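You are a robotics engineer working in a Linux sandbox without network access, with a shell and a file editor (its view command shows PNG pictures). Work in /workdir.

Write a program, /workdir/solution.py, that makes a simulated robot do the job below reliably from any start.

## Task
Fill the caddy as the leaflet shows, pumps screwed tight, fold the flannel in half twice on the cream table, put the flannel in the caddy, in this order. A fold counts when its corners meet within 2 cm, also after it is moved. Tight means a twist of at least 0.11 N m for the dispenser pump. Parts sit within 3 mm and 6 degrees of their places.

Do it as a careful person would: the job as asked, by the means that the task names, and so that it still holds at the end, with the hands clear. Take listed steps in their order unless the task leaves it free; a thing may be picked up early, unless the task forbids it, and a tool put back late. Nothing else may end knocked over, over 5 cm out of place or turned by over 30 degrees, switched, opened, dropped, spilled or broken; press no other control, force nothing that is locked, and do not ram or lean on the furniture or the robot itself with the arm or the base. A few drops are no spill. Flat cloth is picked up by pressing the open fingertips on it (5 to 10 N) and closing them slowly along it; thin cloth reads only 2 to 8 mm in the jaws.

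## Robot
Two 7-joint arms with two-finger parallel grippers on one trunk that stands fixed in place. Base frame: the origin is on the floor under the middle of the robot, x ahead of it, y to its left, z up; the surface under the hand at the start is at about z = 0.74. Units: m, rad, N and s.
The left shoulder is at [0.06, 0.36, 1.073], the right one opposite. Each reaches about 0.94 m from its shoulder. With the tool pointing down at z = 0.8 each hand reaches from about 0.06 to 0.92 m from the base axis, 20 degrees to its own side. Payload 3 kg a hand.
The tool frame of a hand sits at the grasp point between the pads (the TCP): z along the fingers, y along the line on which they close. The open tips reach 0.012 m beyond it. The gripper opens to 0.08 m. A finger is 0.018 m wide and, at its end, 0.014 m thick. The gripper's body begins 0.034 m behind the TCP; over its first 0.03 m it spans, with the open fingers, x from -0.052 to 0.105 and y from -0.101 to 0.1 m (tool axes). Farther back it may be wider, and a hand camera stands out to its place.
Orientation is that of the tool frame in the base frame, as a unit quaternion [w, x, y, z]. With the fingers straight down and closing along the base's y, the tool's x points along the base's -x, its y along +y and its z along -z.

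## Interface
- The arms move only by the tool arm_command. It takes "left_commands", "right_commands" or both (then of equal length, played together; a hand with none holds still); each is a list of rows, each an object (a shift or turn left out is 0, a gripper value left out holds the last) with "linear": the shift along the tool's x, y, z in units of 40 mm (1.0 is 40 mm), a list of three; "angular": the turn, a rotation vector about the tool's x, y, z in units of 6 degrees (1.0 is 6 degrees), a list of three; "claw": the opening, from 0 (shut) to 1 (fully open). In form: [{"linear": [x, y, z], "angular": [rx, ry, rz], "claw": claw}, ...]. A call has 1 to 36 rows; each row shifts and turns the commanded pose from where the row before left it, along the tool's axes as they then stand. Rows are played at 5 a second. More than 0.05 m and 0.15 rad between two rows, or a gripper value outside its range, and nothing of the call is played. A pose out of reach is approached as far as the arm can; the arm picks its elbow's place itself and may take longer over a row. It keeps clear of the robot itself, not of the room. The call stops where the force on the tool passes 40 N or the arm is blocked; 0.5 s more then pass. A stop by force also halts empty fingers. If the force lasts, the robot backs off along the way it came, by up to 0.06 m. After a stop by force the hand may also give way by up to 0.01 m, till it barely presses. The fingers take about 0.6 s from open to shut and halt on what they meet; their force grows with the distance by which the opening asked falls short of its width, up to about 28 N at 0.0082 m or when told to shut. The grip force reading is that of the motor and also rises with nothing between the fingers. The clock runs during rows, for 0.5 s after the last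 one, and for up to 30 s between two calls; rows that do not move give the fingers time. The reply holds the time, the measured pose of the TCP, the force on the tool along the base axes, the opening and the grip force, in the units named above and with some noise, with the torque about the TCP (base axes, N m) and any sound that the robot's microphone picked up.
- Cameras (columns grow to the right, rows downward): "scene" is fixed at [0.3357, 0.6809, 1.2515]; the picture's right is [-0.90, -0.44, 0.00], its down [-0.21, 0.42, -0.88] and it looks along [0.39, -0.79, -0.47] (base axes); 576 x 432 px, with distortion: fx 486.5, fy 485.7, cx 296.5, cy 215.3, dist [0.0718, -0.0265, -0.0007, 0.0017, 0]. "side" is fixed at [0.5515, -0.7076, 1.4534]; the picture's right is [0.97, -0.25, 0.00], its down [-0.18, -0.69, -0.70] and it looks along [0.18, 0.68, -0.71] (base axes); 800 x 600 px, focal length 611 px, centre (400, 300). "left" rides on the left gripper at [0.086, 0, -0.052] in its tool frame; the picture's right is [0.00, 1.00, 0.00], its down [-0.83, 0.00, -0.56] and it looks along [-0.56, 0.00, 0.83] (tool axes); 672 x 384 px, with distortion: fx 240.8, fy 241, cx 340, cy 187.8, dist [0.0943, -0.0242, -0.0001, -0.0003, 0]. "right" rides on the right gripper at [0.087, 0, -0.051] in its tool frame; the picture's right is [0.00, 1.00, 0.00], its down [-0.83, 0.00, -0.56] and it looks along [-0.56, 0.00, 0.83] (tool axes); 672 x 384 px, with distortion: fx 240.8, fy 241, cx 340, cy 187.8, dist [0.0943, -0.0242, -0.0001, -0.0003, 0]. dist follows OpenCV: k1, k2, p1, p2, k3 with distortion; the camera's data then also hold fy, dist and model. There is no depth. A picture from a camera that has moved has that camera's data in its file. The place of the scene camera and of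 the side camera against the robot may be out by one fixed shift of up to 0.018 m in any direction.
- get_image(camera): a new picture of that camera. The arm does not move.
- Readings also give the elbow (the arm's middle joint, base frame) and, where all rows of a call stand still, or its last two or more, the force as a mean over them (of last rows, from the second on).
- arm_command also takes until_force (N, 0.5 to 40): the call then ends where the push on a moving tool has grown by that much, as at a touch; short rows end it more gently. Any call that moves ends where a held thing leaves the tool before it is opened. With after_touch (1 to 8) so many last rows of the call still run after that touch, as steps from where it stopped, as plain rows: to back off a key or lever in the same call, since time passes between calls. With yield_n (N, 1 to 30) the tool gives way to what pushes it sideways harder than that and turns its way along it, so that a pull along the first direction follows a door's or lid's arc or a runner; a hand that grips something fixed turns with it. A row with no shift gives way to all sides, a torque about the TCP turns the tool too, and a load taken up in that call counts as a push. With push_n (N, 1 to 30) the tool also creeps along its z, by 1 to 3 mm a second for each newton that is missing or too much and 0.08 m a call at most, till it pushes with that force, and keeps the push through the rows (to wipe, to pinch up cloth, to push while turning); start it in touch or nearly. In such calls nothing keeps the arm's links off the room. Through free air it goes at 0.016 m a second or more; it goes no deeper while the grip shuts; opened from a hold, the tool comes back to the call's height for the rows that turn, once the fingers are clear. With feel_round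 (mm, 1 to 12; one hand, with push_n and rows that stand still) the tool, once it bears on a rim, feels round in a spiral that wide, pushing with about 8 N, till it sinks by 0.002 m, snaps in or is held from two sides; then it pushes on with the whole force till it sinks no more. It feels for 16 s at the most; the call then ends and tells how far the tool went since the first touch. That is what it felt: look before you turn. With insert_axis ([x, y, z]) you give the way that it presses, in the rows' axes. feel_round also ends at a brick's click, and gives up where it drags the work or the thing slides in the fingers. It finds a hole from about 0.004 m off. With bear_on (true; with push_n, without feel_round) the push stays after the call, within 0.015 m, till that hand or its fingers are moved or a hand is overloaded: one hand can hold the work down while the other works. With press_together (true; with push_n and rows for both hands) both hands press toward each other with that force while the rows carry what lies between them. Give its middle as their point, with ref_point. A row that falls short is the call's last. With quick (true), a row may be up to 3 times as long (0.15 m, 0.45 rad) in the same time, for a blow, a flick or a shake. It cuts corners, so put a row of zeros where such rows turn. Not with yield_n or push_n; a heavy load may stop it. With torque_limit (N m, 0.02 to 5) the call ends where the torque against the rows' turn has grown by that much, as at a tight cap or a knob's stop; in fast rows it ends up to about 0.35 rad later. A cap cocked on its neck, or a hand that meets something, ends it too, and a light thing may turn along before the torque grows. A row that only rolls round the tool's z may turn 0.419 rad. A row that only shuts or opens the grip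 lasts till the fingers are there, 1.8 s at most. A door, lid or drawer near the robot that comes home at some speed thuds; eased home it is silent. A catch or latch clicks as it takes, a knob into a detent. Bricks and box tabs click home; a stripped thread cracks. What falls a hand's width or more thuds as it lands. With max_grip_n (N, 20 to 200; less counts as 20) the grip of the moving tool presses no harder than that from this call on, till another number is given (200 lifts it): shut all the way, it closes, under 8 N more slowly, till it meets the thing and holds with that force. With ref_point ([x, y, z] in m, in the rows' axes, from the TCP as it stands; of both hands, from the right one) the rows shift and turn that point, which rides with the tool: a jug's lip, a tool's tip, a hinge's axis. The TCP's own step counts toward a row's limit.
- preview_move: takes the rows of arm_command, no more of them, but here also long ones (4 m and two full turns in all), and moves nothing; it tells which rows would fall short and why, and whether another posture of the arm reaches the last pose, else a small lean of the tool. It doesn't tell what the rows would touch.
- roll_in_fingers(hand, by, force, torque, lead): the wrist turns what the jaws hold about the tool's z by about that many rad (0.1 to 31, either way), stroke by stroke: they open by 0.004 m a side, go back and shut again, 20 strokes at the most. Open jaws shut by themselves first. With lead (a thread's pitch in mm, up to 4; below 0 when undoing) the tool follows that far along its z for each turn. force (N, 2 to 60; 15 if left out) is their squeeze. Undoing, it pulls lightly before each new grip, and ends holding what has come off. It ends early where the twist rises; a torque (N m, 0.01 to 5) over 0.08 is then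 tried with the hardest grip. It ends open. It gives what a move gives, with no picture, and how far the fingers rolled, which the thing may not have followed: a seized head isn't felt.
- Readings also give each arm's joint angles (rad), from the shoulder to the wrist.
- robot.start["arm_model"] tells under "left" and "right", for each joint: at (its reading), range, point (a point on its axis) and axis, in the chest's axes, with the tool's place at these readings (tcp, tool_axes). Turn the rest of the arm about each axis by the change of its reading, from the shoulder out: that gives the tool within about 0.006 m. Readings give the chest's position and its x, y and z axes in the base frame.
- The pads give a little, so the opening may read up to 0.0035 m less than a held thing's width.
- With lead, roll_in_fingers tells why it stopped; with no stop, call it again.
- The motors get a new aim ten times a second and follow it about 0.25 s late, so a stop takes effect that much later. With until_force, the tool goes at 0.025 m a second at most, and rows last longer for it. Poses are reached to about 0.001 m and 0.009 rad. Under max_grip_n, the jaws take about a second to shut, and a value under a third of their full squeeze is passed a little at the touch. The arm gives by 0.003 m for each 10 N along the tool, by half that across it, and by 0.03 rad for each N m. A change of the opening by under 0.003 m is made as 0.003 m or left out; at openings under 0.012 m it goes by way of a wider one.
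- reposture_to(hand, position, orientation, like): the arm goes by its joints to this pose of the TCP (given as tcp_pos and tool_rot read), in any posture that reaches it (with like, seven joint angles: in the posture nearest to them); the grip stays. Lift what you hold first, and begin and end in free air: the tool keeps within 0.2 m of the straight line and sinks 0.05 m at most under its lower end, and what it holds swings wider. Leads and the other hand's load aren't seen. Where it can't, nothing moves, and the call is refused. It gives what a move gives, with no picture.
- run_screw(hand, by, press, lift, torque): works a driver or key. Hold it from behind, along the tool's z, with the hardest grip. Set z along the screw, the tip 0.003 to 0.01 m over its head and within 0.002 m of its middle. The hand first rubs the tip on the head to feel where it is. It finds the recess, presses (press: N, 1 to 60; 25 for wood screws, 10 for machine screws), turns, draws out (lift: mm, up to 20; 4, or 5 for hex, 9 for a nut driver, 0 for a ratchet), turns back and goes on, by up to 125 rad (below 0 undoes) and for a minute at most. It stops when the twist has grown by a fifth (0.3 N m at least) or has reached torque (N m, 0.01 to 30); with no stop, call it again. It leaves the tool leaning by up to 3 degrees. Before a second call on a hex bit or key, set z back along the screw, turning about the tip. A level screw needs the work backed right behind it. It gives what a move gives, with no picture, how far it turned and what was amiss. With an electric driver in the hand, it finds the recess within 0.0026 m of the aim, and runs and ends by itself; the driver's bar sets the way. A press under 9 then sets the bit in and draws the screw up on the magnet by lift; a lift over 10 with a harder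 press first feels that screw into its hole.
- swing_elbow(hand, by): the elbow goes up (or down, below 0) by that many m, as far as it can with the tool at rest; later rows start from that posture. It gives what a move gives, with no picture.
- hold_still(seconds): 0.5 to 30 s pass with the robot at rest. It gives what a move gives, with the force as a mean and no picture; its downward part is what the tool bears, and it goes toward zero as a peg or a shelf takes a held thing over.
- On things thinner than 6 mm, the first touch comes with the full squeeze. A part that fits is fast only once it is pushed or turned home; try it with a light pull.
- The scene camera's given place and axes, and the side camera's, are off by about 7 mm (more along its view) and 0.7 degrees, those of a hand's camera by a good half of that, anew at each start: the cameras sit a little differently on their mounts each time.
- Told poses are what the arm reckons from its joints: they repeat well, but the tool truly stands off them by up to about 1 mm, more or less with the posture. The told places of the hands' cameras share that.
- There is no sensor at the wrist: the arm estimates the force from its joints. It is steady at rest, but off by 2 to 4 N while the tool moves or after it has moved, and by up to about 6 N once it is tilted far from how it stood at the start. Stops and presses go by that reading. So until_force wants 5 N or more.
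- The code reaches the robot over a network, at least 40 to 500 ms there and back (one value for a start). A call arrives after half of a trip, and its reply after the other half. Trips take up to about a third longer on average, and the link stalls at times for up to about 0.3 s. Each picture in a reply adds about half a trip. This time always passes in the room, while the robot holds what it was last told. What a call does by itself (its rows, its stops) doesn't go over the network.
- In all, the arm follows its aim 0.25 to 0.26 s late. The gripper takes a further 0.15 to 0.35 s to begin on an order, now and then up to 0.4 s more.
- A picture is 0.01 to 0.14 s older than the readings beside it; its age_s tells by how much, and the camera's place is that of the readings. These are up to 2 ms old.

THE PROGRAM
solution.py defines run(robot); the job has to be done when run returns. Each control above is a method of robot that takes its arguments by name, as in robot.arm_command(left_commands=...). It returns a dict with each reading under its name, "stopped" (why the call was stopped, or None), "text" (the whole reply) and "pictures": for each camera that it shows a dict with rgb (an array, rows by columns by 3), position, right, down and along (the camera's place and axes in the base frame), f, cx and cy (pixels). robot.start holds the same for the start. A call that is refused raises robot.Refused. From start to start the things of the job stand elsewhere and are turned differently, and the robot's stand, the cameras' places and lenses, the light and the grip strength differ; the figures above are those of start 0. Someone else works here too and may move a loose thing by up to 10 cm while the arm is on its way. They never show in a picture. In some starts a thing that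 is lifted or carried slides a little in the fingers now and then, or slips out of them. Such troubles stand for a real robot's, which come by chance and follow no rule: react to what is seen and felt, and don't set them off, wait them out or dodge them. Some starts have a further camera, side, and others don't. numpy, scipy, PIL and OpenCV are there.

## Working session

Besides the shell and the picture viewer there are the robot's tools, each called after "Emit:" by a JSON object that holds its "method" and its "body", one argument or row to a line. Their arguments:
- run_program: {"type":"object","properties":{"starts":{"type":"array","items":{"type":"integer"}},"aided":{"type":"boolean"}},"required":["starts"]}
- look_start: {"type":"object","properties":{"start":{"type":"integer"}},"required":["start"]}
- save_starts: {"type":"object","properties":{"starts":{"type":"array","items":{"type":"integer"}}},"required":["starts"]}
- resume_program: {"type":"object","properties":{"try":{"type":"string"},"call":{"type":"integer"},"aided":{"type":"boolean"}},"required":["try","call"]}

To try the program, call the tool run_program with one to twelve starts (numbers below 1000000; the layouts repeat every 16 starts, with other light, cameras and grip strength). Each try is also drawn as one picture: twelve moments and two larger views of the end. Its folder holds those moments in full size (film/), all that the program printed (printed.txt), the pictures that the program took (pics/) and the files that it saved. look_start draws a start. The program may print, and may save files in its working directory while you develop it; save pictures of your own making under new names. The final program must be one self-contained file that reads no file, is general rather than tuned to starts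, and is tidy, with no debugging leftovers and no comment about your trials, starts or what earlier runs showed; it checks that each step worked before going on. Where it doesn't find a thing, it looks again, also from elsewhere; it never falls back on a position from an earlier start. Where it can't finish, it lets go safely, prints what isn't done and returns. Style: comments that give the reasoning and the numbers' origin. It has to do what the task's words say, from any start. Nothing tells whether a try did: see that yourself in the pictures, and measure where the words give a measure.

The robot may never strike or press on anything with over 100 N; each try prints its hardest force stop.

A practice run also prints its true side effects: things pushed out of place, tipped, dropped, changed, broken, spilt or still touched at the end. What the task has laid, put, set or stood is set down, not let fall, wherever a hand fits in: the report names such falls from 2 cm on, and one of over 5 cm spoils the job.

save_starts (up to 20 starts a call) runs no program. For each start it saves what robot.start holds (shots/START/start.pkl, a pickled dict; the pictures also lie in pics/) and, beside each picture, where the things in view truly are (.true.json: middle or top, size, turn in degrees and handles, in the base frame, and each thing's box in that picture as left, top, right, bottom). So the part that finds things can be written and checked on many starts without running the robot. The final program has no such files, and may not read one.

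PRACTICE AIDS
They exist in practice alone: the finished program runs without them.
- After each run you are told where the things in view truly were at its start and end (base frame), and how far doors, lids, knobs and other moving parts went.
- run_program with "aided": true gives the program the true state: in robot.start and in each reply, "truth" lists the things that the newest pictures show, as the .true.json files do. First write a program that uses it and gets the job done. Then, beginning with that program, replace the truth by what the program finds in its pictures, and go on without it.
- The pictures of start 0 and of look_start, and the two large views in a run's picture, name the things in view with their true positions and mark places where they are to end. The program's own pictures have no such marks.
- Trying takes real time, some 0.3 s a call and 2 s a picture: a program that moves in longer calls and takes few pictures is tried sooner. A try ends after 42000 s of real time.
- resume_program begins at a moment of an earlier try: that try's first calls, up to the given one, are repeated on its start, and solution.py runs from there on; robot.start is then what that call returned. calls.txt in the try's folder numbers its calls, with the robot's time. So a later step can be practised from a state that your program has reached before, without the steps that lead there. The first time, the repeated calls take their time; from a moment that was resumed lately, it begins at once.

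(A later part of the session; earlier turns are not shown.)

```bash
cd /workdir; cat src/50_motion.py src/60_scene.py
```

```text
# ---------------------------------------------------------------------------------------------
# Moving the arms
# ---------------------------------------------------------------------------------------------
WIDE = 0.08                          # the gripper's full opening
TIP = 0.012                          # how far the fingertips reach beyond the TCP
ROW_SHIFT, ROW_TURN = 0.048, 8.0     # just under a row's limits of 0.05 m and 0.15 rad
EYE, EYE_AXIS = np.array([0.086, 0.0, -0.052]), unit([-0.56, 0.0, 0.83])
EYE_TILT = 34.0                      # the angle between the camera's axis and the fingers
# The hand above the fingers: its slim body, the box on its back and the camera on its stalk.
HAND_BODY = np.vstack([shell([-0.032, -0.103, -0.09], [0.032, 0.103, -0.034]),
                       shell([-0.052, -0.045, -0.11], [-0.032, 0.045, -0.05]),
                       shell([0.04, -0.02, -0.09], [0.106, 0.02, -0.034])])
CRUISE = TABLE + 0.15                # over all that stands on the table: a fitted pump is 0.135 high


@functools.lru_cache(maxsize=32)
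def gripper(opening):
    """Points all over the hand, in the tool's frame. Above the pads the fingers splay outward."""
    y = opening / 2
    finger = np.vstack([shell([-0.009, y, -0.012], [0.009, y + 0.015, TIP]),
                        shell([-0.012, y + 0.005, -0.034], [0.012, y + 0.026, -0.012])])
    return np.vstack([finger, finger * [1, -1, 1], HAND_BODY])


def viewpoint(target, yaw, tilt, distance, roll=0.0):
    """The hand's pose that has its camera look at the target along `yaw`, `tilt` off the vertical."""
    R = tool(yaw, tilt - EYE_TILT)
    sight = R @ EYE_AXIS
    R = rotation(sight * math.radians(roll)) @ R
    return Pose(target - distance * sight - R @ EYE, R)


class Hand:
    """One arm with its gripper and camera, as last read."""

    def __init__(self, arms, name):
        self.arms, self.name = arms, name
        start = arms.robot.start
        self.shoulder = np.add(start['chest position'], start['arm_model'][name]['point'][1])
        self.mount, self.cream = np.zeros(6), None
        self.read(start)

    def read(self, reply):
        w, x, y, z = reply[self.name + '_tool_rot']
        self.pose = Pose(reply[self.name + '_tcp_pos'], Rotation.from_quat([x, y, z, w]).as_matrix())
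        self.aim = self.pose
        self.width = reply[self.name + '_grip_width']
        self.force = np.array(reply[self.name + '_contact_force'])

    def outward(self, p):
        return heading(np.subtract(p[:2], self.shoulder[:2]))

    def stretch(self, pose):
        """From shoulder to wrist. By arm_model the wrist is 0.207 behind the TCP and 0.088 aside."""
        z = pose.R[:, 2]
        arm = pose.p - 0.207 * z - self.shoulder
        return math.hypot(arm @ z, np.linalg.norm(arm - (arm @ z) * z) - 0.088)

    def twist(self, pose):
        """The hand's yaw against the arm, which is what the last joint has to give."""
        z = pose.R[:, 2]
        upright = rotation(np.cross(z, -UP) / np.sinc(math.acos(np.clip(-z[2], -1, 1)) / math.pi)) @ pose.R
        return wrap(heading(-upright[:, 0]) - self.outward(pose.p))

    def reaches(self, pose):
        # The elbow's stop leaves 0.70 m to the wrist. The last joint gives 119 degrees toward the
        # arm's own side and 209 the other way.
        inward = self.twist(pose) * -np.sign(self.shoulder[1])
        return self.stretch(pose) < 0.697 and -113 < inward < 150

    def leaning(self, p, yaw, toward=None, least=0.0):
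        """The pose at p with the least lean that is within the arm's reach."""
        toward = self.outward(p) if toward is None else toward
        for lean in np.arange(least, 60.0, 2.0):
            pose = Pose(p, tool(yaw, lean, toward))
            if self.stretch(pose) < 0.695:
                break
        return pose

    def move(self, *poses, **options):
        return self.arms.move({self: poses}, **options)

    def route(self, start, end):
        """The poses that lead from one to the other; a wide turn must go the way the wrist can."""
        twists = self.twist(start), self.twist(end)
        middle = (start.p + end.p) / 2
        turn = [self.leaning(middle, self.outward(middle) + np.mean(twists))]
        return turn * int(np.ptp(twists) > 140) + [end]

    def overhead(self, pose):
        """The pose raised till the whole hand is at cruising height, as near as the arm reaches."""
        pose = pose.shifted(UP * max(0.0, CRUISE - pose.points(gripper(WIDE))[:, 2].min()))
        while self.stretch(pose) > 0.695:
            pose = pose.shifted(at(towards(self.outward(pose.p)) * -0.003, 0.0))
        return pose

    def travel(self, pose, opening=WIDE):
        """Go up, across and down to a pose with the empty hand; the fingers move only once it is up."""
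        up, over = self.overhead(self.pose), self.overhead(pose)
        if dist(up.p, self.pose.p) > 0.002:
            self.arms.insist(self.move(up))
        self.arms.insist(self.move(*self.route(up, over), pose, opening=opening, settle=1))

    def grip(self, opening):
        self.arms.grip([self], opening)

    def look(self):
        picture = self.arms.robot.get_image(camera=self.name)['pictures'][self.name]
        shot = Shot(picture, self.pose, self.width, self.mount, self.cream)
        self.cream = shot.cream if self.cream is None else self.cream
        return shot


class Arms:
    """Turns poses into rows of arm_command and keeps the readings."""

    def __init__(self, robot):
        self.robot, self.stopped = robot, None
        self.left, self.right = self.hands = Hand(self, 'left'), Hand(self, 'right')

    def call(self, control, **arguments):
        reply = getattr(self.robot, control)(**arguments)
        self.stopped = reply.get('stopped')
        for hand in self.hands:
            hand.read(reply)
        return reply

    def play(self, paths, openings, pressing=False, **options):
        """Play one pose and one opening (or None) a row for each hand. Tells whether they arrived.

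        Rows count from the commanded pose. In free air that is the measured one; a hand that
        is `pressing` stands off it by what the arm gives, so its aim is remembered.
        """
        for first in range(0, len(openings), 36):
            commands = {}
            for hand, path in paths.items():
                rows, before = [], hand.aim
                for pose, opening in zip(path[first:first + 36], openings[first:first + 36]):
                    row = {'linear': (before.local(pose.p) / 0.04).tolist(),
                           'angular': (rotvec(before.R.T @ pose.R) / math.radians(6)).tolist()}
                    rows.append(row if opening is None else {**row, 'claw': float(np.clip(opening / WIDE, 0, 1))})
                    before = pose
                commands[hand.name + '_commands'] = rows
            ends = {hand: path[:first + 36][-1] for hand, path in paths.items()}
            self.call('arm_command', **commands, **options)
            if self.stopped or any(dist(hand.pose.p, end.p) > 0.009 or hand.pose.angle_to(end) > 5
                                   for hand, end in ends.items()):
                return False
            for hand, end in ends.items():
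                hand.aim = end if pressing else hand.pose
        return True

    def move(self, routes, speed=0.24, turn=ROW_TURN, opening=None, settle=0, **options):
        """Go straight from pose to pose, all hands in step."""
        paths = {hand: [hand.aim] for hand in routes}
        for stage in zip(*routes.values()):
            legs = [(hand, path[-1], pose) for (hand, path), pose in zip(paths.items(), stage)]
            count = math.ceil(max(max(dist(a.p, b.p) / min(speed / 5, ROW_SHIFT), a.angle_to(b) / turn, 1e-6)
                                  for _, a, b in legs))
            for hand, a, b in legs:
                paths[hand] += [a.between(b, k / count) for k in range(1, count + 1)]
        paths = {hand: path[1:] + path[-1:] * settle for hand, path in paths.items()}
        return self.play(paths, [opening] * len(next(iter(paths.values()))), **options)

    def insist(self, arrived):
        if not arrived:
            raise Trouble(self.stopped or 'an arm fell short of its aim')

    def grip(self, hands, opening):
        aims = [hand.aim for hand in hands]
        self.play({hand: [hand.aim] for hand in hands}, [opening])
        if not self.stopped:
            for hand, aim in zip(hands, aims):
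                hand.aim = aim


# ---------------------------------------------------------------------------------------------
# Keeping track of the caddy and its parts
# ---------------------------------------------------------------------------------------------
# Spots to look at when a thing's place is unknown; together they cover what the right hand reaches.
SEARCH = [(0.66, -0.08), (0.66, -0.27), (0.66, -0.46), (0.82, -0.25), (0.8, -0.48), (0.78, 0.05)]
LEAFLET_X = 0.95      # the leaflet, printed in the parts' colours, stands farther off than this
ON_END, ON_SIDE, ON_FACE = np.eye(3), rotation([0, math.pi / 2, 0]), rotation([math.pi / 2, 0, 0])
# How each may rest on a flat top. A fallen pump rolls on its collar till the spout touches.
ATTITUDES = {SOAP: (ON_END, ON_SIDE, ON_FACE), WASH: (ON_END, ON_SIDE), LOTION: (ON_END, ON_SIDE), HOLDER: (ON_END,),
             PUMP: (ON_SIDE @ yawed(27), ON_SIDE @ yawed(153))}
REST = {'left': Pose([0.5, 0.36, 1.03], tool()), 'right': Pose([0.5, -0.33, 1.03], tool(30))}


class Scene:
    """The rigid things, as last seen by the right hand's camera."""

    def __init__(self, hand):
        self.hand = hand
        self.things = [Thing(body) for body in (CADDY, SOAP, WASH, LOTION, HOLDER, PUMP, PUMP)]
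        self.caddy, self.soap, self.wash, self.lotion, self.holder, *self.pumps = self.things
        self.home = None        # where the caddy stood before the robot moved it
        self.load = []          # what has been put in the caddy
        self.heaps = []         # the flannel, as something to keep clear of

    def known(self, *but):
        return [thing for thing in self.things if thing.pose is not None and thing not in but]

    def loose(self):
        return self.known(*self.load)

    def riders(self):
        """The caddy and all that stands in it."""
        return [thing for thing in self.known() if self.caddy.under(thing.middle)]

    def shift_caddy(self, pose):
        shift = pose @ self.caddy.pose.inverse()
        for thing in self.riders():
            thing.pose = pose if thing is self.caddy else shift @ thing.pose

    def room(self, points, *but):
        """How near these points come to the table or to a thing on it."""
        middle = points.mean(0)
        return min([points[:, 2].min() - TABLE] + [thing.gap(points) for thing in self.known(*but) + self.heaps
                                                   if dist(middle[:2], thing.middle[:2]) < 0.35])

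    def view(self, xy, yaw, distance=0.3):
        """Look at a spot from 30 degrees off the vertical: from straight above, gloss hides colours."""
        for tilt in range(30, 60, 5):
            pose = self.hand.overhead(viewpoint(at(xy, TABLE + 0.04), self.hand.outward(xy) + yaw, tilt, distance))
            if dist(pose.points(EYE)[:2], xy) < (distance + 0.03) * math.sin(math.radians(tilt)):
                break
        self.hand.travel(pose)
        return self.hand.look()

    def best_fit(self, thing, starts, shots, freedoms=(ON_TABLE,)):
        """Take the best of the poses to which these starts lead, if edges and colour bear it out."""
        others, best = self.known(thing), (0.0, None)
        for start, ways in itertools.product(starts, freedoms):
            pose, share = align(thing.body, start, shots, others, ways=ways)
            colour = agreement(thing.body, pose, shots, others)
            # A fit that is free to tilt always does a little better, so it has to do clearly better.
            score = share + colour - 0.15 * (ways == ANY_WAY)
            if share > 0.5 and colour > 0.4 and score > best[0]:
                best = score, pose
        thing.pose = best[1] or thing.pose
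        return best[1] is not None

    def confirm(self, thing, shots):
        """Whether the thing is still about where it was; its pose is refined."""
        return self.best_fit(thing, [thing.pose], shots)

    def spot(self, thing, shots):
        """Search these pictures for the thing. A part seen before may have fallen and lean on something."""
        body, others = thing.body, self.known(thing)
        starts = [thing.pose] * (thing.pose is not None)
        freedoms = (ON_TABLE, ANY_WAY) if starts and body.grips else (ON_TABLE,)
        for shot in shots:
            if body is CADDY:
                starts.append(spot_caddy(shot, others)[0])
                continue
            free = shot.mask(body.colour) & shot.table_mask(0.03 if body is not HOLDER else 0.0)
            for other in others:
                if other.body.colour == body.colour:
                    free &= ~grown(shot.outline(other.pose.points(other.body.coloured)), 3)
            for blob in blobs(grown(free, 1), 120)[:3]:
                starts += [pose for pose in self.guess(shot, body, blob) if pose.p[0] < LEAFLET_X]
        return self.best_fit(thing, starts, shots, freedoms)

    def guess(self, shot, body, blob):
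        """How the body may rest where this blob shows: on the table, in the caddy; a pump in a hole too."""
        in_caddy = self.caddy.under(shot.on_level(np.argwhere(blob).mean(0)[::-1], TABLE + RIM))
        found = guesses(shot, body, blob, ATTITUDES[body], TABLE + FLOOR * in_caddy)
        for collar in (HOLDER.size[2], FLOOR + LOOSE) if body is PUMP else ():
            found += guesses(shot, body, blob, [ON_END], TABLE + collar - TUBE)
        return found

    def locate(self, thing):
        """Find the thing in two pictures from different sides: where it was, else anywhere."""
        for xy in ([] if thing.pose is None else [thing.middle[:2]]) + SEARCH:
            for _ in range(2):
                if not self.spot(thing, [self.view(xy, yaw) for yaw in (-35, 35)]):
                    break
                if dist(thing.middle[:2], xy) < 0.12:
                    return
                xy = thing.middle[:2]
        raise Trouble(f'the {thing.body.name} was not found')

    def relocate(self, thing):
        """Locate a thing anew. What stands in the caddy has moved with it."""
        before = thing.pose
        self.locate(thing)
        if thing is self.caddy:
            thing.pose, seen = before, thing.pose
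            self.shift_caddy(seen)

    def missing(self, shot):
        """The things in whose place this picture shows bare table."""
        return [thing for thing in self.known() if agreement(thing.body, thing.pose, [shot], self.known(thing)) < -0.3]

    def calibrate(self):
        """Find the caddy and, from three sides of it, how the hand's camera truly sits on its mount."""
        hand, caddy = self.hand, self.caddy
        for xy in sorted(SEARCH, reverse=True):
            start, share = spot_caddy(self.view(xy, 0), [])
            if share > 0.3:
                shots = []
                for yaw in (70, 0, -70):
                    hand.travel(viewpoint(start.points(CADDY.middle), yaw, 30, 0.28))
                    shots.append(hand.look())
                for pose in (start, start.turned(180)):
                    caddy.pose, share = align(CADDY, pose, shots, mount=hand.mount, reaches=(12, 8, 5, 3, 2.5, 2.5))
                    if share > 0.75:
                        self.home = caddy.pose
                        return
        raise Trouble('the caddy was not found')

    def survey(self):
        """Find all the parts: first along the table's near edge, then each one that is missing."""
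        for xy in SEARCH[:3]:
            shots = [self.view(xy, yaw) for yaw in (-35, 35)]
            for thing in self.things:
                if thing.pose is None and self.spot(thing, shots) and dist(thing.middle[:2], xy) > 0.14:
                    thing.pose = None
        for thing in self.things:
            if thing.pose is None:
                self.locate(thing)

    def calibrate_by_caddy(self, hand):
        """The other camera's mount, from the caddy, whose place is known by now."""
        for _ in range(3):
            self.hand.travel(Pose([0.45, -0.5, 1.05], tool()))
            shots = []
            for roll in (45, 0, -45):
                hand.travel(hand.overhead(viewpoint(self.caddy.middle, -50, 50, 0.44, roll)))
                shots.append(hand.look())
            hand.travel(REST[hand.name])
            if align(CADDY, self.caddy.pose, shots, self.known(self.caddy), ways=(), mount=hand.mount,
                     reaches=(9, 6, 4, 2.5, 2.5))[1] > 0.6:
                return
            hand.mount[:] = 0.0
            self.locate(self.caddy)
        raise Trouble('the two cameras do not agree on the caddy')
```

```bash
cd /workdir; cat src/65_planning.py src/67_sliding.py
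```

```text
# ---------------------------------------------------------------------------------------------
# Planning grasps and ways
# ---------------------------------------------------------------------------------------------
HOVER = 0.05            # a grasp is approached from this far above, after a last look
LEAST_ROOM = 0.003      # about twice the error with which things are seen
GOOD_ROOM = 0.012
UPRIGHT_REACH = 0.77    # from the shoulder, with the fingers straight down and 12 mm to spare

Plan = collections.namedtuple('Plan', 'cost held width opening goal')


def tilt_of(pose):
    return math.degrees(math.acos(np.clip(-pose.R[2, 2], -1, 1)))


def along(start, poses):
    """Poses along a route, some 15 mm or 6 degrees apart."""
    for end in poses:
        count = math.ceil(max(dist(start.p, end.p) / 0.015, start.angle_to(end) / 6, 1))
        yield from (start.between(end, k / count) for k in range(1, count + 1))
        start = end


def grasps(thing, most_lean):
    """Ways to take a thing with the pads flat on it: (pose of the hand, width between the pads)."""
    body, R = thing.body, thing.pose.R
    if body is PUMP:
        # The fingers keep off the spout of a standing pump, and take a lying one across its axis.
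        ways = ([(heading(R[:, 0]) + turn, COLLAR) for turn in (0, -30, 30)] if thing.upright
                else [(heading(R[:, 2]) + 90, COLLAR)])
    else:
        ways = [(heading(R[:, k]), body.size[k]) for k in range(3) if abs(R[2, k]) < 0.2 and body.size[k] < 0.065]
    for (across, width), side, height in itertools.product(ways, (-90, 90), body.grips):
        p = thing.pose.points(UP * height) if width < 0.05 else thing.middle
        for lean in range(-most_lean, most_lean + 1, 10):
            yield Pose(at(p, max(p[2], TABLE + TIP + 0.007)), tool(across + side, lean)), width


def alike(body, pose):
    """All the poses in which the body takes up the same space as in this one."""
    flips = [Pose([0, 0, 0], ON_END)] + [Pose(UP * body.size[2], ON_FACE @ ON_FACE)] * (body is SOAP)
    return [pose.turned(yaw) @ flip for yaw in np.arange(0, 360, body.symmetry) for flip in flips]


class Planner:
    """Tries out poses of the right hand against its reach and against the scene."""

    def __init__(self, scene):
        self.scene, self.hand = scene, scene.hand

    def room_at(self, pose, opening, *but):
        """The least room round the hand on its way down to a pose; none if that is out of reach."""
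        steps = [pose.shifted(UP * HOVER * k) for k in (0, 0.5, 1, 1.6)]
        if tilt_of(pose) > 62 or not all(map(self.hand.reaches, steps)):
            return 0.0
        return min(self.scene.room(step.points(gripper(opening)), *but) for step in steps)

    def transfer(self, thing, goals, most_lean):
        """The best way to bring a thing to one of the goals, or None: upright, roomy, with little turning."""
        plans = []
        for grasp, width in grasps(thing, most_lean):
            held = grasp.inverse() @ thing.pose
            room, opening = max((min(self.room_at(grasp, width + play, thing), GOOD_ROOM) + play / 5, width + play)
                                for play in (0.01, 0.016, 0.024))
            room -= (opening - width) / 5
            for goal in goals if room > LEAST_ROOM else ():
                put = goal @ held.inverse()
                least = min(room, self.room_at(put, width + 0.01, thing))
                if least > LEAST_ROOM:
                    twists = self.hand.twist(grasp), self.hand.twist(put)
                    cost = (tilt_of(grasp) + 1.5 * tilt_of(put) + 0.1 * np.abs(twists).sum()
                            + 3000 * (GOOD_ROOM - least) + 1000 * dist(held.points(thing.body.middle), 0.0))
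                    plans.append(Plan(cost, held, width, opening, goal))
        return min(plans, key=lambda plan: plan.cost, default=None)

    def carry(self, thing, held, start, end):
        """The lowest route from one pose of the hand to another on which it and its load pass freely."""
        points = np.vstack([gripper(0.05), held.points(thing.body.skin)])
        for z in np.arange(max(start.p[2], end.p[2]), TABLE + 0.3, 0.008):
            route = [start.raised_to(z)] + self.hand.route(start.raised_to(z), end.raised_to(z))
            if all(self.scene.room(pose.points(points), thing) > 0.008 for pose in along(route[0], route)):
                return route + [end]
        raise Trouble(f'there is no way for the {thing.body.name}')

    def set_aside(self, thing):
        """A way to stand a thing on the spot that is farthest from all else. For that the hand has to
        lean over a fallen thing's top; where it can't, the thing is first laid there, top sideways."""
        spots = [at(xy, TABLE + 0.02) for xy in itertools.product((0.62, 0.66, 0.7), np.arange(-0.6, 0.15, 0.03))
                 if dist(xy, self.hand.shoulder[:2]) < UPRIGHT_REACH - 0.03]
        others, R = self.scene.known(thing) + self.scene.heaps, thing.pose.R
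        spot = max(spots, key=lambda p: min(other.gap(p[None]) for other in others))[:2]
        outward = self.hand.outward(spot)
        standing = [pose for turn in (0, 45, 90, 135) if thing.body is not PUMP
                    for pose in alike(thing.body, Pose.standing(*spot, outward + turn))]
        lying = [resting(thing.body, yawed(outward + turn - heading(R[:, 2])) @ R, spot, TABLE)
                 for turn in (60, 90, 120, -60) if not thing.upright]
        return self.transfer(thing, standing, 60) or self.transfer(thing, lying, 60)


# ---------------------------------------------------------------------------------------------
# Planning slides. A pump is screwed with the fingers straight down, and the far pocket stands
# beyond that reach. So the caddy is slid nearer by one of its walls, and afterwards slid back.
# ---------------------------------------------------------------------------------------------
WALL_GRIP = 0.024       # the TCP's height on the caddy's wall: the tips stay 6 mm above its floor
WALL_OPENING = 0.024
MOST_PRYING = 0.03      # kg m: friction on more than this pries open pads 18 mm wide that press with 20 N
NEW_GRIP = 0.25         # taking hold anew takes as long as sliding so far
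POCKETS = Pose.standing(POCKET_X, 0.0, 0.0, 0.0)
# Steps to the neighbours on the grid, and knight's moves: a grip allows only some 25 degrees of direction.
STEPS = ([step for step in itertools.product((-1, 0, 1), repeat=3) if any(step)]
         + [(x, y, 0) for x, y in itertools.product((-2, -1, 1, 2), repeat=2) if abs(x) != abs(y)])


class SlideSearch:
    """A search over a grid of the caddy's poses: its middle pocket's place (20 mm) and its yaw (10 degrees)."""

    def __init__(self, scene):
        self.scene, self.start = scene, scene.caddy.pose
        self.riders = scene.riders()
        self.walls = CADDY.skin[CADDY.skin[:, 2] > RIM / 2]
        self.least = min(GOOD_ROOM, scene.room(self.start.points(self.walls), *self.riders) - 0.001)
        # The leaflet stands just behind the caddy, up to 6 degrees askew. Past LEAFLET_X the caddy
        # keeps in front of any such line that clears where it has stood.
        stood = np.vstack([pose.points(self.walls) for pose in (scene.home, self.start)])
        self.ys = np.arange(TOP[2], TOP[3], 0.01)
        lines = stood[:, 0] + 0.005 - 0.1 * np.abs(self.ys[:, None] - stood[:, 1])
        self.backs = np.maximum(lines.max(1), LEAFLET_X)

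    def wall_grips(self):
        """Grips on the caddy's walls, in its own frame, that have room beside what stands in it."""
        spots = ([((x, -0.095), 90) for x in (-0.04, 0.0, 0.05)] + [((0.127, y), 0) for y in (-0.06, 0.0, 0.06)]
                 + [((x, y), 0) for x in (-0.1255, -0.0672) for y in (-POCKET_Y, POCKET_Y)])
        grips = [Pose(at(xy, WALL_GRIP + abs(lean) * 1e-4), tool(across + side, lean))
                 for lean, (xy, across), side in itertools.product((0, 15, -15, 30, -30), spots, (-90, 90))]
        return [grip for grip in grips if all(
            thing.gap((self.start @ grip).points(gripper(WALL_OPENING)) + UP * above) > LEAST_ROOM
            for thing in self.riders for above in (0.0, HOVER / 2, HOVER))]

    @functools.lru_cache(maxsize=4096)
    def pose(self, node):
        return (self.start @ POCKETS).shifted(at(node, 0.0) * 0.02).turned(10 * node[2]) @ POCKETS.inverse()

    @functools.lru_cache(maxsize=4096)
    def free(self, node):
        pose, home = self.pose(node), self.scene.home
        points = pose.points(self.walls)
        return (np.all(points[:, 0] < np.interp(points[:, 1], self.ys, self.backs)) and points[:, 0].min() > TOP[0] - 0.02
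                and abs(pose.p[1] - home.p[1] - 0.08) < 0.2 and pose.angle_to(home) < 65
                and self.scene.room(points, *self.riders) > self.least)

    def holds(self, node, grip):
        pose = self.pose(node) @ grip
        return (self.scene.hand.reaches(pose) and self.scene.hand.reaches(pose.shifted(UP * HOVER))
                and self.scene.room(pose.points(gripper(WALL_OPENING)), *self.riders) > 2 * LEAST_ROOM)

    @functools.lru_cache(maxsize=4096)
    def steps(self, turns, grip):
        """The steps from this yaw on which the table's friction doesn't pry the grip open, with their effort.

        The caddy weighs about 0.3 kg and each part 0.15 kg; the weight is spread about 0.09 m round
        its centre. Friction is shared between shift and turn in the ratio of the two.
        """
        load = 0.15 * sum(thing.body not in (CADDY, PUMP) for thing in self.riders)
        centre, spread, found = POCKETS.p * load / (0.3 + load), 0.09, []
        for x, y, turn in STEPS:
            shift = self.pose((0, 0, turns)).local(self.pose((x, y, turns + turn)).points(centre)) - centre
            arc = spread * math.radians(10 * turn)
            way = math.hypot(np.linalg.norm(shift), arc)
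            prying = (0.3 + load) * abs(spread * arc + np.cross(centre - grip.p, shift)[2]) / way
            found += [((x, y, turn), way * (1 + prying / MOST_PRYING / 2))] * int(prying < MOST_PRYING)
        return found

    def routes(self, penalty):
        """Lists of legs (grip, poses), by rising effort plus penalty(last pose), both in m."""
        grips, queue, done, order = self.wall_grips(), [], set(), itertools.count()

        def push(effort, node, grip, path):
            if (node, grip) not in done:
                heapq.heappush(queue, (effort, next(order), node, grip, path))

        push(0.0, (0, 0, 0), None, [])
        while queue and queue[0][0] < math.inf:
            effort, _, node, grip, path = heapq.heappop(queue)
            if node is None:
                yield [(grip, [self.pose(node) for _, node in leg]) for grip, leg in itertools.groupby(path, lambda s: s[0])]
            elif (node, grip) not in done:
                done.add((node, grip))
                if grip is None:
                    push(effort + penalty(self.pose(node)), None, None, path)
                    for grip in grips:
                        push(effort + NEW_GRIP + tilt_of(grip) / 300, node, grip, path)
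                elif self.free(node) and self.holds(node, grip):
                    push(effort, node, None, path)
                    for step, cost in self.steps(node[2], grip):
                        after = tuple(a + b for a, b in zip(node, step))
                        if max(map(abs, step)) < 2 or self.free(tuple(np.add(node, after) / 2)):
                            push(effort + cost, after, grip, path + [(grip, after)])
```

```bash
cd /workdir; cat src/70_filling.py src/90_run.py
```

```text
# ---------------------------------------------------------------------------------------------
# Filling the caddy
# ---------------------------------------------------------------------------------------------
LEAD = 0.003                                      # the thread's pitch
THREAD = (LOOSE - TIGHT) / LEAD * 2 * math.pi     # rad: three whole turns, so the spout ends as it began
TWIST = 0.2                                       # N m: well over the 0.11 asked for, as the arm only estimates it
PAST_SPOUT = 0.07                                 # an opening that clears the spout, whichever way it points
# Where a part lands on a rim, it is tried again so far beside (in the hand's axes).
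PROBES = np.array([(0, 0), (0, 0), (2, 0), (-2, 0), (0, 2), (0, -2), (3.5, 0), (-3.5, 0)]) / 1000

Load = collections.namedtuple('Load', 'thing held width origin')


def misfit(thing, place):
    """How far a thing is from a place: (m, degrees)."""
    return (dist(thing.middle, place.points(thing.body.middle)),
            min(thing.pose.angle_to(pose) for pose in alike(thing.body, place)))


class Filling:
    """The leaflet's steps, done by the right hand."""

    def __init__(self, arms, scene):
        self.arms, self.scene, self.hand = arms, scene, scene.hand
        self.planner = Planner(scene)
        self.carried = None       # the Load in the hand
        self.doubts = set()       # things to be located again after a trouble
        self.pockets = {scene.soap: 0.0, scene.wash: -POCKET_Y, scene.lotion: POCKET_Y}

    def pocket(self, part):
        return self.scene.caddy.pose @ Pose.standing(POCKET_X, self.pockets[part], 0.0, FLOOR)

    def neck(self, bottle, height):
        """A pump's place on a bottle. The leaflet has the spouts toward the caddy's front."""
        return Pose(bottle.pose.points(UP * height), self.scene.caddy.pose.R)

    def check(self, *things):
        """One look: these things must be where they were thought to be, and no other one gone."""
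        scene, shot = self.scene, self.hand.look()
        before = [thing.pose for thing in things]
        gone = [thing for thing, pose in zip(things, before)
                if not scene.confirm(thing, [shot]) or misfit(thing, pose)[0] > 0.008]
        for thing, pose in zip(things, before) if gone else ():
            thing.pose = pose
        gone += [thing for thing in scene.missing(shot) if not self.carried or thing is not self.carried.thing]
        if gone:
            self.doubts.update(gone)
            raise Trouble(f'the {gone[0].body.name} is not where it was')
        return shot

    def descend(self, pose, force):
        """Go down slowly, stopping at a touch. One stop may be the force estimate's own noise."""
        for _ in range(2):
            if self.hand.move(pose, speed=0.025, settle=1, until_force=force):
                return True
            if self.hand.pose.p[2] - pose.p[2] < 0.008:
                break
        return False

    def grasp(self, thing, held, opening, width):
        """Close the fingers on a thing so that it has the pose `held` in the hand."""
        hand = self.hand
        hand.travel((thing.pose @ held.inverse()).shifted(UP * HOVER), opening)
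        self.check(thing)
        self.doubts.add(thing)
        pose = thing.pose @ held.inverse()
        if not self.descend(pose, 8):
            self.doubts.update(self.scene.loose())
            raise Trouble(f'the hand met something on its way to the {thing.body.name}')
        hand.grip(0.0)
        if abs(hand.width - width) > 0.0045:
            hand.grip(opening)
            raise Trouble(f'the fingers missed the {thing.body.name}')
        # The pads centre the thing and square it; the hand's own small miss stays in the other two axes.
        return held.shifted(hand.pose.local(pose.p) * [1, 0, 1])

    def follow(self, arrived=True):
        """After a move with something in the hand: is it still there, and where is it now?"""
        thing = self.carried.thing
        thing.pose = self.hand.pose @ self.carried.held
        if self.hand.width < self.carried.width - 0.007:
            self.carried, thing.pose = None, resting(thing.body, thing.pose.R, thing.middle[:2], TABLE)
            self.doubts.update(self.scene.loose())
            raise Trouble(f'the {thing.body.name} slipped out of the fingers')
        self.arms.insist(arrived)

    def refit_in_hand(self, shot, any_way):
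        """Follow a slide in the fingers. One picture can't well tell sinking from other shifts, so
        only sinking is looked for unless `any_way`; under 2.5 mm is within the fit's own error."""
        thing, held = self.carried[:2]
        fits = []
        for frame, ways, bonus in [(None, (2,), 0.2)] + [(self.hand.pose, IN_JAWS, 0.0)] * any_way:
            for sunk in (0.0, 0.006, 0.012):
                pose, share = align(thing.body, thing.pose.shifted(-UP * sunk), [shot], self.scene.known(thing),
                                    frame, ways, reaches=(10, 6, 4, 2.5))
                fits += [(share + bonus - 5 * sunk, pose)] * (share > 0.45)
        pose = max(fits, key=lambda fit: fit[0], default=(0, thing.pose))[1]
        if np.abs(pose.points(thing.body.corners) - thing.pose.points(thing.body.corners)).max() > 0.0025:
            seen = self.hand.pose.inverse() @ pose
            self.carried = self.carried._replace(held=seen.shifted([0.0, held.p[1] - seen.p[1], 0.0]))
            self.follow()

    def move_to(self, thing, plan, place, bases, depth):
        """Carry a thing to place(), which depends on the things `bases`, and lower it `depth` into there."""
        hand = self.hand
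        variant = place().inverse() @ plan.goal
        self.carried = Load(thing, self.grasp(thing, plan.held, plan.opening, plan.width), plan.width, thing.pose)

        def hand_pose(above):
            return (place() @ variant @ self.carried.held.inverse()).shifted(UP * above)

        route = self.planner.carry(thing, self.carried.held, hand.pose, hand_pose(depth + 0.014))
        self.follow(hand.move(route[0], speed=0.08))
        self.follow(hand.move(*route[1:], speed=0.14, turn=6, settle=2))
        for count, probe in enumerate(PROBES):
            self.refit_in_hand(self.check(*bases), any_way=count > 0)
            aside = at(towards(hand.pose.yaw) * probe[0] + towards(hand.pose.yaw + 90) * probe[1], 0.0)
            self.follow(hand.move(hand_pose(depth + 0.01).shifted(aside), speed=0.04, turn=3, settle=1))
            self.descend(hand_pose(-0.005).shifted(aside), 6)
            self.follow()
            if hand.pose.p[2] - hand_pose(0.0).p[2] < 0.009:
                return
            self.follow(hand.move(hand_pose(depth + 0.014), speed=0.06, settle=2))
        raise Trouble(f'the {thing.body.name} does not go into its place')

    def release(self, pose):
        """Let go of the load, which is taken to stand at this pose."""
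        self.hand.grip(self.carried.width + 0.01)
        self.carried.thing.pose, self.carried = pose, None

    def set_back(self):
        """Stand what is in the hand, if anything, where it came from."""
        if self.carried:
            thing, held, _, origin = self.carried
            pose = origin @ held.inverse()
            try:
                self.hand.move(*self.planner.carry(thing, held, self.hand.pose, pose.shifted(UP * 0.012)), speed=0.08)
                self.descend(pose.shifted(-UP * 0.004), 6)
            finally:
                self.release(origin)

    def recover(self):
        self.set_back()
        for thing in sorted(self.doubts, key=self.scene.things.index):
            self.scene.relocate(thing)
            self.doubts.remove(thing)

    def slide(self, grip, poses):
        """Slide the caddy over the table by one of its walls. Tells whether it was then seen at the end."""
        scene, hand = self.scene, self.hand
        self.grasp(scene.caddy, grip.inverse(), WALL_OPENING, 0.007)
        hand.move(*[(pose @ grip).raised_to(hand.pose.p[2]) for pose in poses], speed=0.07, turn=3, settle=1)
        reached = hand.pose @ grip.inverse()
        scene.shift_caddy(Pose.standing(*reached.xy, reached.yaw))
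        hand.grip(WALL_OPENING)
        self.recover()
        return dist(scene.caddy.pose.p, poses[-1].p) < 0.008 and scene.caddy.pose.angle_to(poses[-1]) < 4

    def bring_within_reach(self, part, works):
        """Slide the caddy to where works() holds and this part's pocket is in upright reach; if it
        can be, the pockets that take pumps too. Tells whether there was such a place."""
        scene, start = self.scene, self.scene.caddy.pose

        def beyond(pose):
            return np.array([max(dist(pose.points([POCKET_X, y, 0.0])[:2], self.hand.shoulder[:2]) - UPRIGHT_REACH, 0.0)
                             for y in (self.pockets[part], -POCKET_Y, POCKET_Y)])

        def penalty(pose):
            over = beyond(pose)
            return over @ [20, 3, 3] + NEW_GRIP * over.any() if over[0] < 0.6 * beyond(start)[0] else math.inf

        for legs in itertools.islice(SlideSearch(scene).routes(penalty), 12 if beyond(start)[0] else 0):
            scene.shift_caddy(legs[-1][1][-1])
            good = works()
            scene.shift_caddy(start)
            if good:
                all(self.slide(*leg) for leg in legs)
                return True
        return False

    def set_aside(self, thing):
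        """Move a loose part to a free spot, where it can be taken from any side."""
        plan = self.planner.set_aside(thing)
        if plan:
            self.move_to(thing, plan, lambda: plan.goal, [], 0.0)
            self.release(plan.goal)
            self.recover()
        return plan is not None

    def plan(self, thing, place, part):
        """A way to bring a thing to place(), which is over the pocket of `part`, with the fingers
        nearly upright; for that the caddy is brought nearer. Failing that the fingers lean more, or
        the thing itself or its neighbours are set aside. A pump taken so is gripped anew on its bottle."""
        def upright():
            return thing.upright and self.planner.transfer(thing, alike(thing.body, place()), 20 * (thing.body is not PUMP))

        def leaning():
            if thing.body is PUMP:
                return self.planner.transfer(thing, [place().turned(yaw) for yaw in range(0, 360, 30)], 60)
            return self.planner.transfer(thing, alike(thing.body, place()), 40)

        movable = sorted((other for other in self.scene.loose() if other in self.pockets or not other.upright),
                         key=lambda other: dist(other.middle, thing.middle))
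        for _ in range(8):
            plan = upright()
            if not plan and (self.bring_within_reach(part, upright) or self.bring_within_reach(part, leaning)):
                continue
            plan = plan or leaning()
            if plan:
                return plan
            moved = next(filter(self.set_aside, movable), None)
            if moved is None:
                break
            movable.remove(moved)
        raise Trouble(f'the {thing.body.name} cannot be taken where it is')

    def look_over(self, thing, place, *bases):
        """Lift the hand off a thing, and tell how far that is from place()."""
        self.hand.travel(self.hand.overhead(self.hand.pose))
        self.check(*bases, thing)
        return misfit(thing, place())

    def put_in(self, part):
        def place():
            return self.pocket(part)

        for _ in range(2):
            if not part.upright:
                self.set_aside(part)
        off, turned = misfit(part, place())
        if off > 0.004 or turned > 8:
            self.move_to(part, self.plan(part, place, part), place, [self.scene.caddy], RIM - FLOOR)
            self.release(place())
            off, turned = self.look_over(part, place, self.scene.caddy)
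        # The pocket's play is within the 3 mm and 6 degrees allowed; the rest is the look's own error.
        if off > 0.004 or turned > 8:
            raise Trouble(f'the {part.body.name} does not sit in its pocket')
        self.scene.load.append(part)
        self.doubts.clear()

    def screw(self, by, **options):
        """Roll the pump so far (rad), or till it is tight or off; one call lasts a minute at most.
        Returns how far that was, and whether the twist ended it."""
        rolled = 0.0
        for _ in range(3):
            reply = self.arms.call('roll_in_fingers', hand=self.hand.name, by=math.copysign(abs(by) - rolled, by),
                                   force=15, lead=math.copysign(LEAD * 1000, by), **options)
            rolled += abs(reply['fingers rolled'])
            if self.arms.stopped or rolled > abs(by) - 0.5:
                break
        self.hand.grip(PAST_SPOUT)
        return rolled, 'twist' in (reply.get('stopped') or '')

    def straddle(self, pump, bottle):
        """Bring the open fingers round the collar of a pump that is on its bottle, square on the neck.
        It isn't lifted again, since its thread may have caught; the first strokes centre it."""
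        def pose(above):
            height = np.clip(bottle.pose.local(pump.pose.p)[2], TIGHT, LOOSE) + PUMP.grips[0] + above
            outward = self.hand.outward(bottle.middle)
            return Pose(bottle.pose.points(UP * height), tool(outward + wrap(pump.pose.yaw + 90 - outward, 180)))

        for _ in range(3):
            if not self.hand.reaches(pose(HOVER)):
                self.bring_within_reach(bottle, lambda: True)
        self.hand.travel(pose(HOVER), PAST_SPOUT)
        self.check(self.scene.caddy, bottle)
        if not self.descend(pose(0.0), 8):
            self.doubts.update((self.scene.caddy, pump))
            raise Trouble('the hand met something on its way to the pump')

    def seen_down(self, pump, bottle):
        """Lift the hand and look whether the pump has run down its thread; None if that can't be told."""
        self.hand.travel(self.hand.overhead(self.hand.pose))
        shot = self.check(self.scene.caddy, bottle)
        starts = [self.neck(bottle, height).turned(yaw) for height in (TIGHT, LOOSE) for yaw in range(0, 360, 30)]
        if not self.scene.best_fit(pump, starts, [shot], [ON_THREAD]):
            return None
        return bottle.pose.local(pump.pose.p)[2] < (TIGHT + LOOSE) / 2

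    def fit_pump(self, bottle):
        scene, hand = self.scene, self.hand
        pump = min((pump for pump in scene.pumps if pump not in scene.load),
                   key=lambda pump: (pump.pose.R[2, 2] < 0.9, dist(pump.middle, bottle.middle)))

        def place():
            return self.neck(bottle, LOOSE)

        if misfit(pump, place())[0] > 0.02:
            self.move_to(pump, self.plan(pump, place, bottle), place, [scene.caddy, bottle], TUBE)
            # The wrist rolls about its own axis, so it must stand square on the neck.
            if dist(hand.pose.p, place().points(UP * PUMP.grips[0])) > 0.0025 or tilt_of(hand.pose) > 2:
                self.release(Pose(place().p, pump.pose.R))
        if not self.carried:
            self.straddle(pump, bottle)
        self.carried = None
        rolled, tight = self.screw(THREAD + 9, torque=TWIST)
        pump.pose = self.neck(bottle, TIGHT if tight else LOOSE)
        down = self.seen_down(pump, bottle)
        if not tight:
            raise Trouble('the pump did not come tight')
        if not (down or rolled > THREAD - 3):
            self.straddle(pump, bottle)
            self.screw(-THREAD)
            pump.pose = place()
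            raise Trouble('the pump stuck on its thread')
        scene.load.append(pump)
        self.doubts.clear()

    def put_back(self):
        """Slide the caddy home, well within the 5 cm and 30 degrees allowed. The fold needs room
        beside the bottles, so it may end a little to the right."""
        home = self.scene.home

        def penalty(pose):
            intrusion = max(pose.points([POCKET_X, -POCKET_Y, 0.0])[1] + 0.13, 0.0)
            off, turned = dist(pose.p, home.p), pose.angle_to(home)
            return 6 * intrusion + 3 * off + turned / 150 + 10 * max(off - 0.03, 0.0) + (off > 0.04 or turned > 18)

        for _ in range(4):
            if all(self.slide(*leg) for leg in next(SlideSearch(self.scene).routes(penalty))):
                break
        if dist(self.scene.caddy.pose.p, home.p) > 0.048 or self.scene.caddy.pose.angle_to(home) > 28:
            print('The caddy could not be slid all the way back.')


# ---------------------------------------------------------------------------------------------
# The job
# ---------------------------------------------------------------------------------------------
def retried(step, recover, tries):
    """Run a step; after a trouble, recover and run it again."""
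    for attempt in range(tries):
        try:
            if attempt:
                recover()
            return step()
        except Trouble as trouble:
            if attempt == tries - 1:
                raise
            print('Trying again:', trouble)


def run(robot):
    arms = Arms(robot)
    scene = Scene(arms.right)
    filling, folding = Filling(arms, scene), Folding(arms, scene)

    def look_round():
        folding.keep_clear()
        scene.calibrate()
        scene.survey()
        scene.calibrate_by_caddy(arms.left)

    # The leaflet's order: the soap, both bottles, both pumps. The far pump goes first, so that the
    # near one isn't in the hand's way.
    rigid = [('find the things', look_round)]
    rigid += [(f'put the {part.body.name} in its pocket', functools.partial(filling.put_in, part))
              for part in (scene.soap, scene.wash, scene.lotion)]
    rigid += [(f'screw a pump onto the {bottle.body.name}', functools.partial(filling.fit_pump, bottle))
              for bottle in (scene.lotion, scene.wash)]
    rigid += [('slide the caddy back', filling.put_back)]
    steps = [(name, step, filling.recover, filling.set_back, 7) for name, step in rigid]
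    steps += [(name, step, folding.put_down, folding.put_down, tries) for name, step, tries in (
        ('fold the flannel twice', folding.fold, 7), ('lay the flannel in the caddy', folding.lay_in_tray, 4),
        ('see it lie neatly there', folding.check_in_tray, 1))]

    for done, (_, step, recover, let_go, tries) in enumerate(steps):
        try:
            retried(step, recover, tries)
        except (Trouble, robot.Refused) as trouble:
            print(f'Stopped: {trouble}. Not done:', '; '.join(name for name, *_ in steps[done:]))
            with contextlib.suppress(Trouble, robot.Refused):
                let_go()
            break
    for hand in arms.hands:
        with contextlib.suppress(Trouble, robot.Refused):
            hand.travel(REST[hand.name])
```

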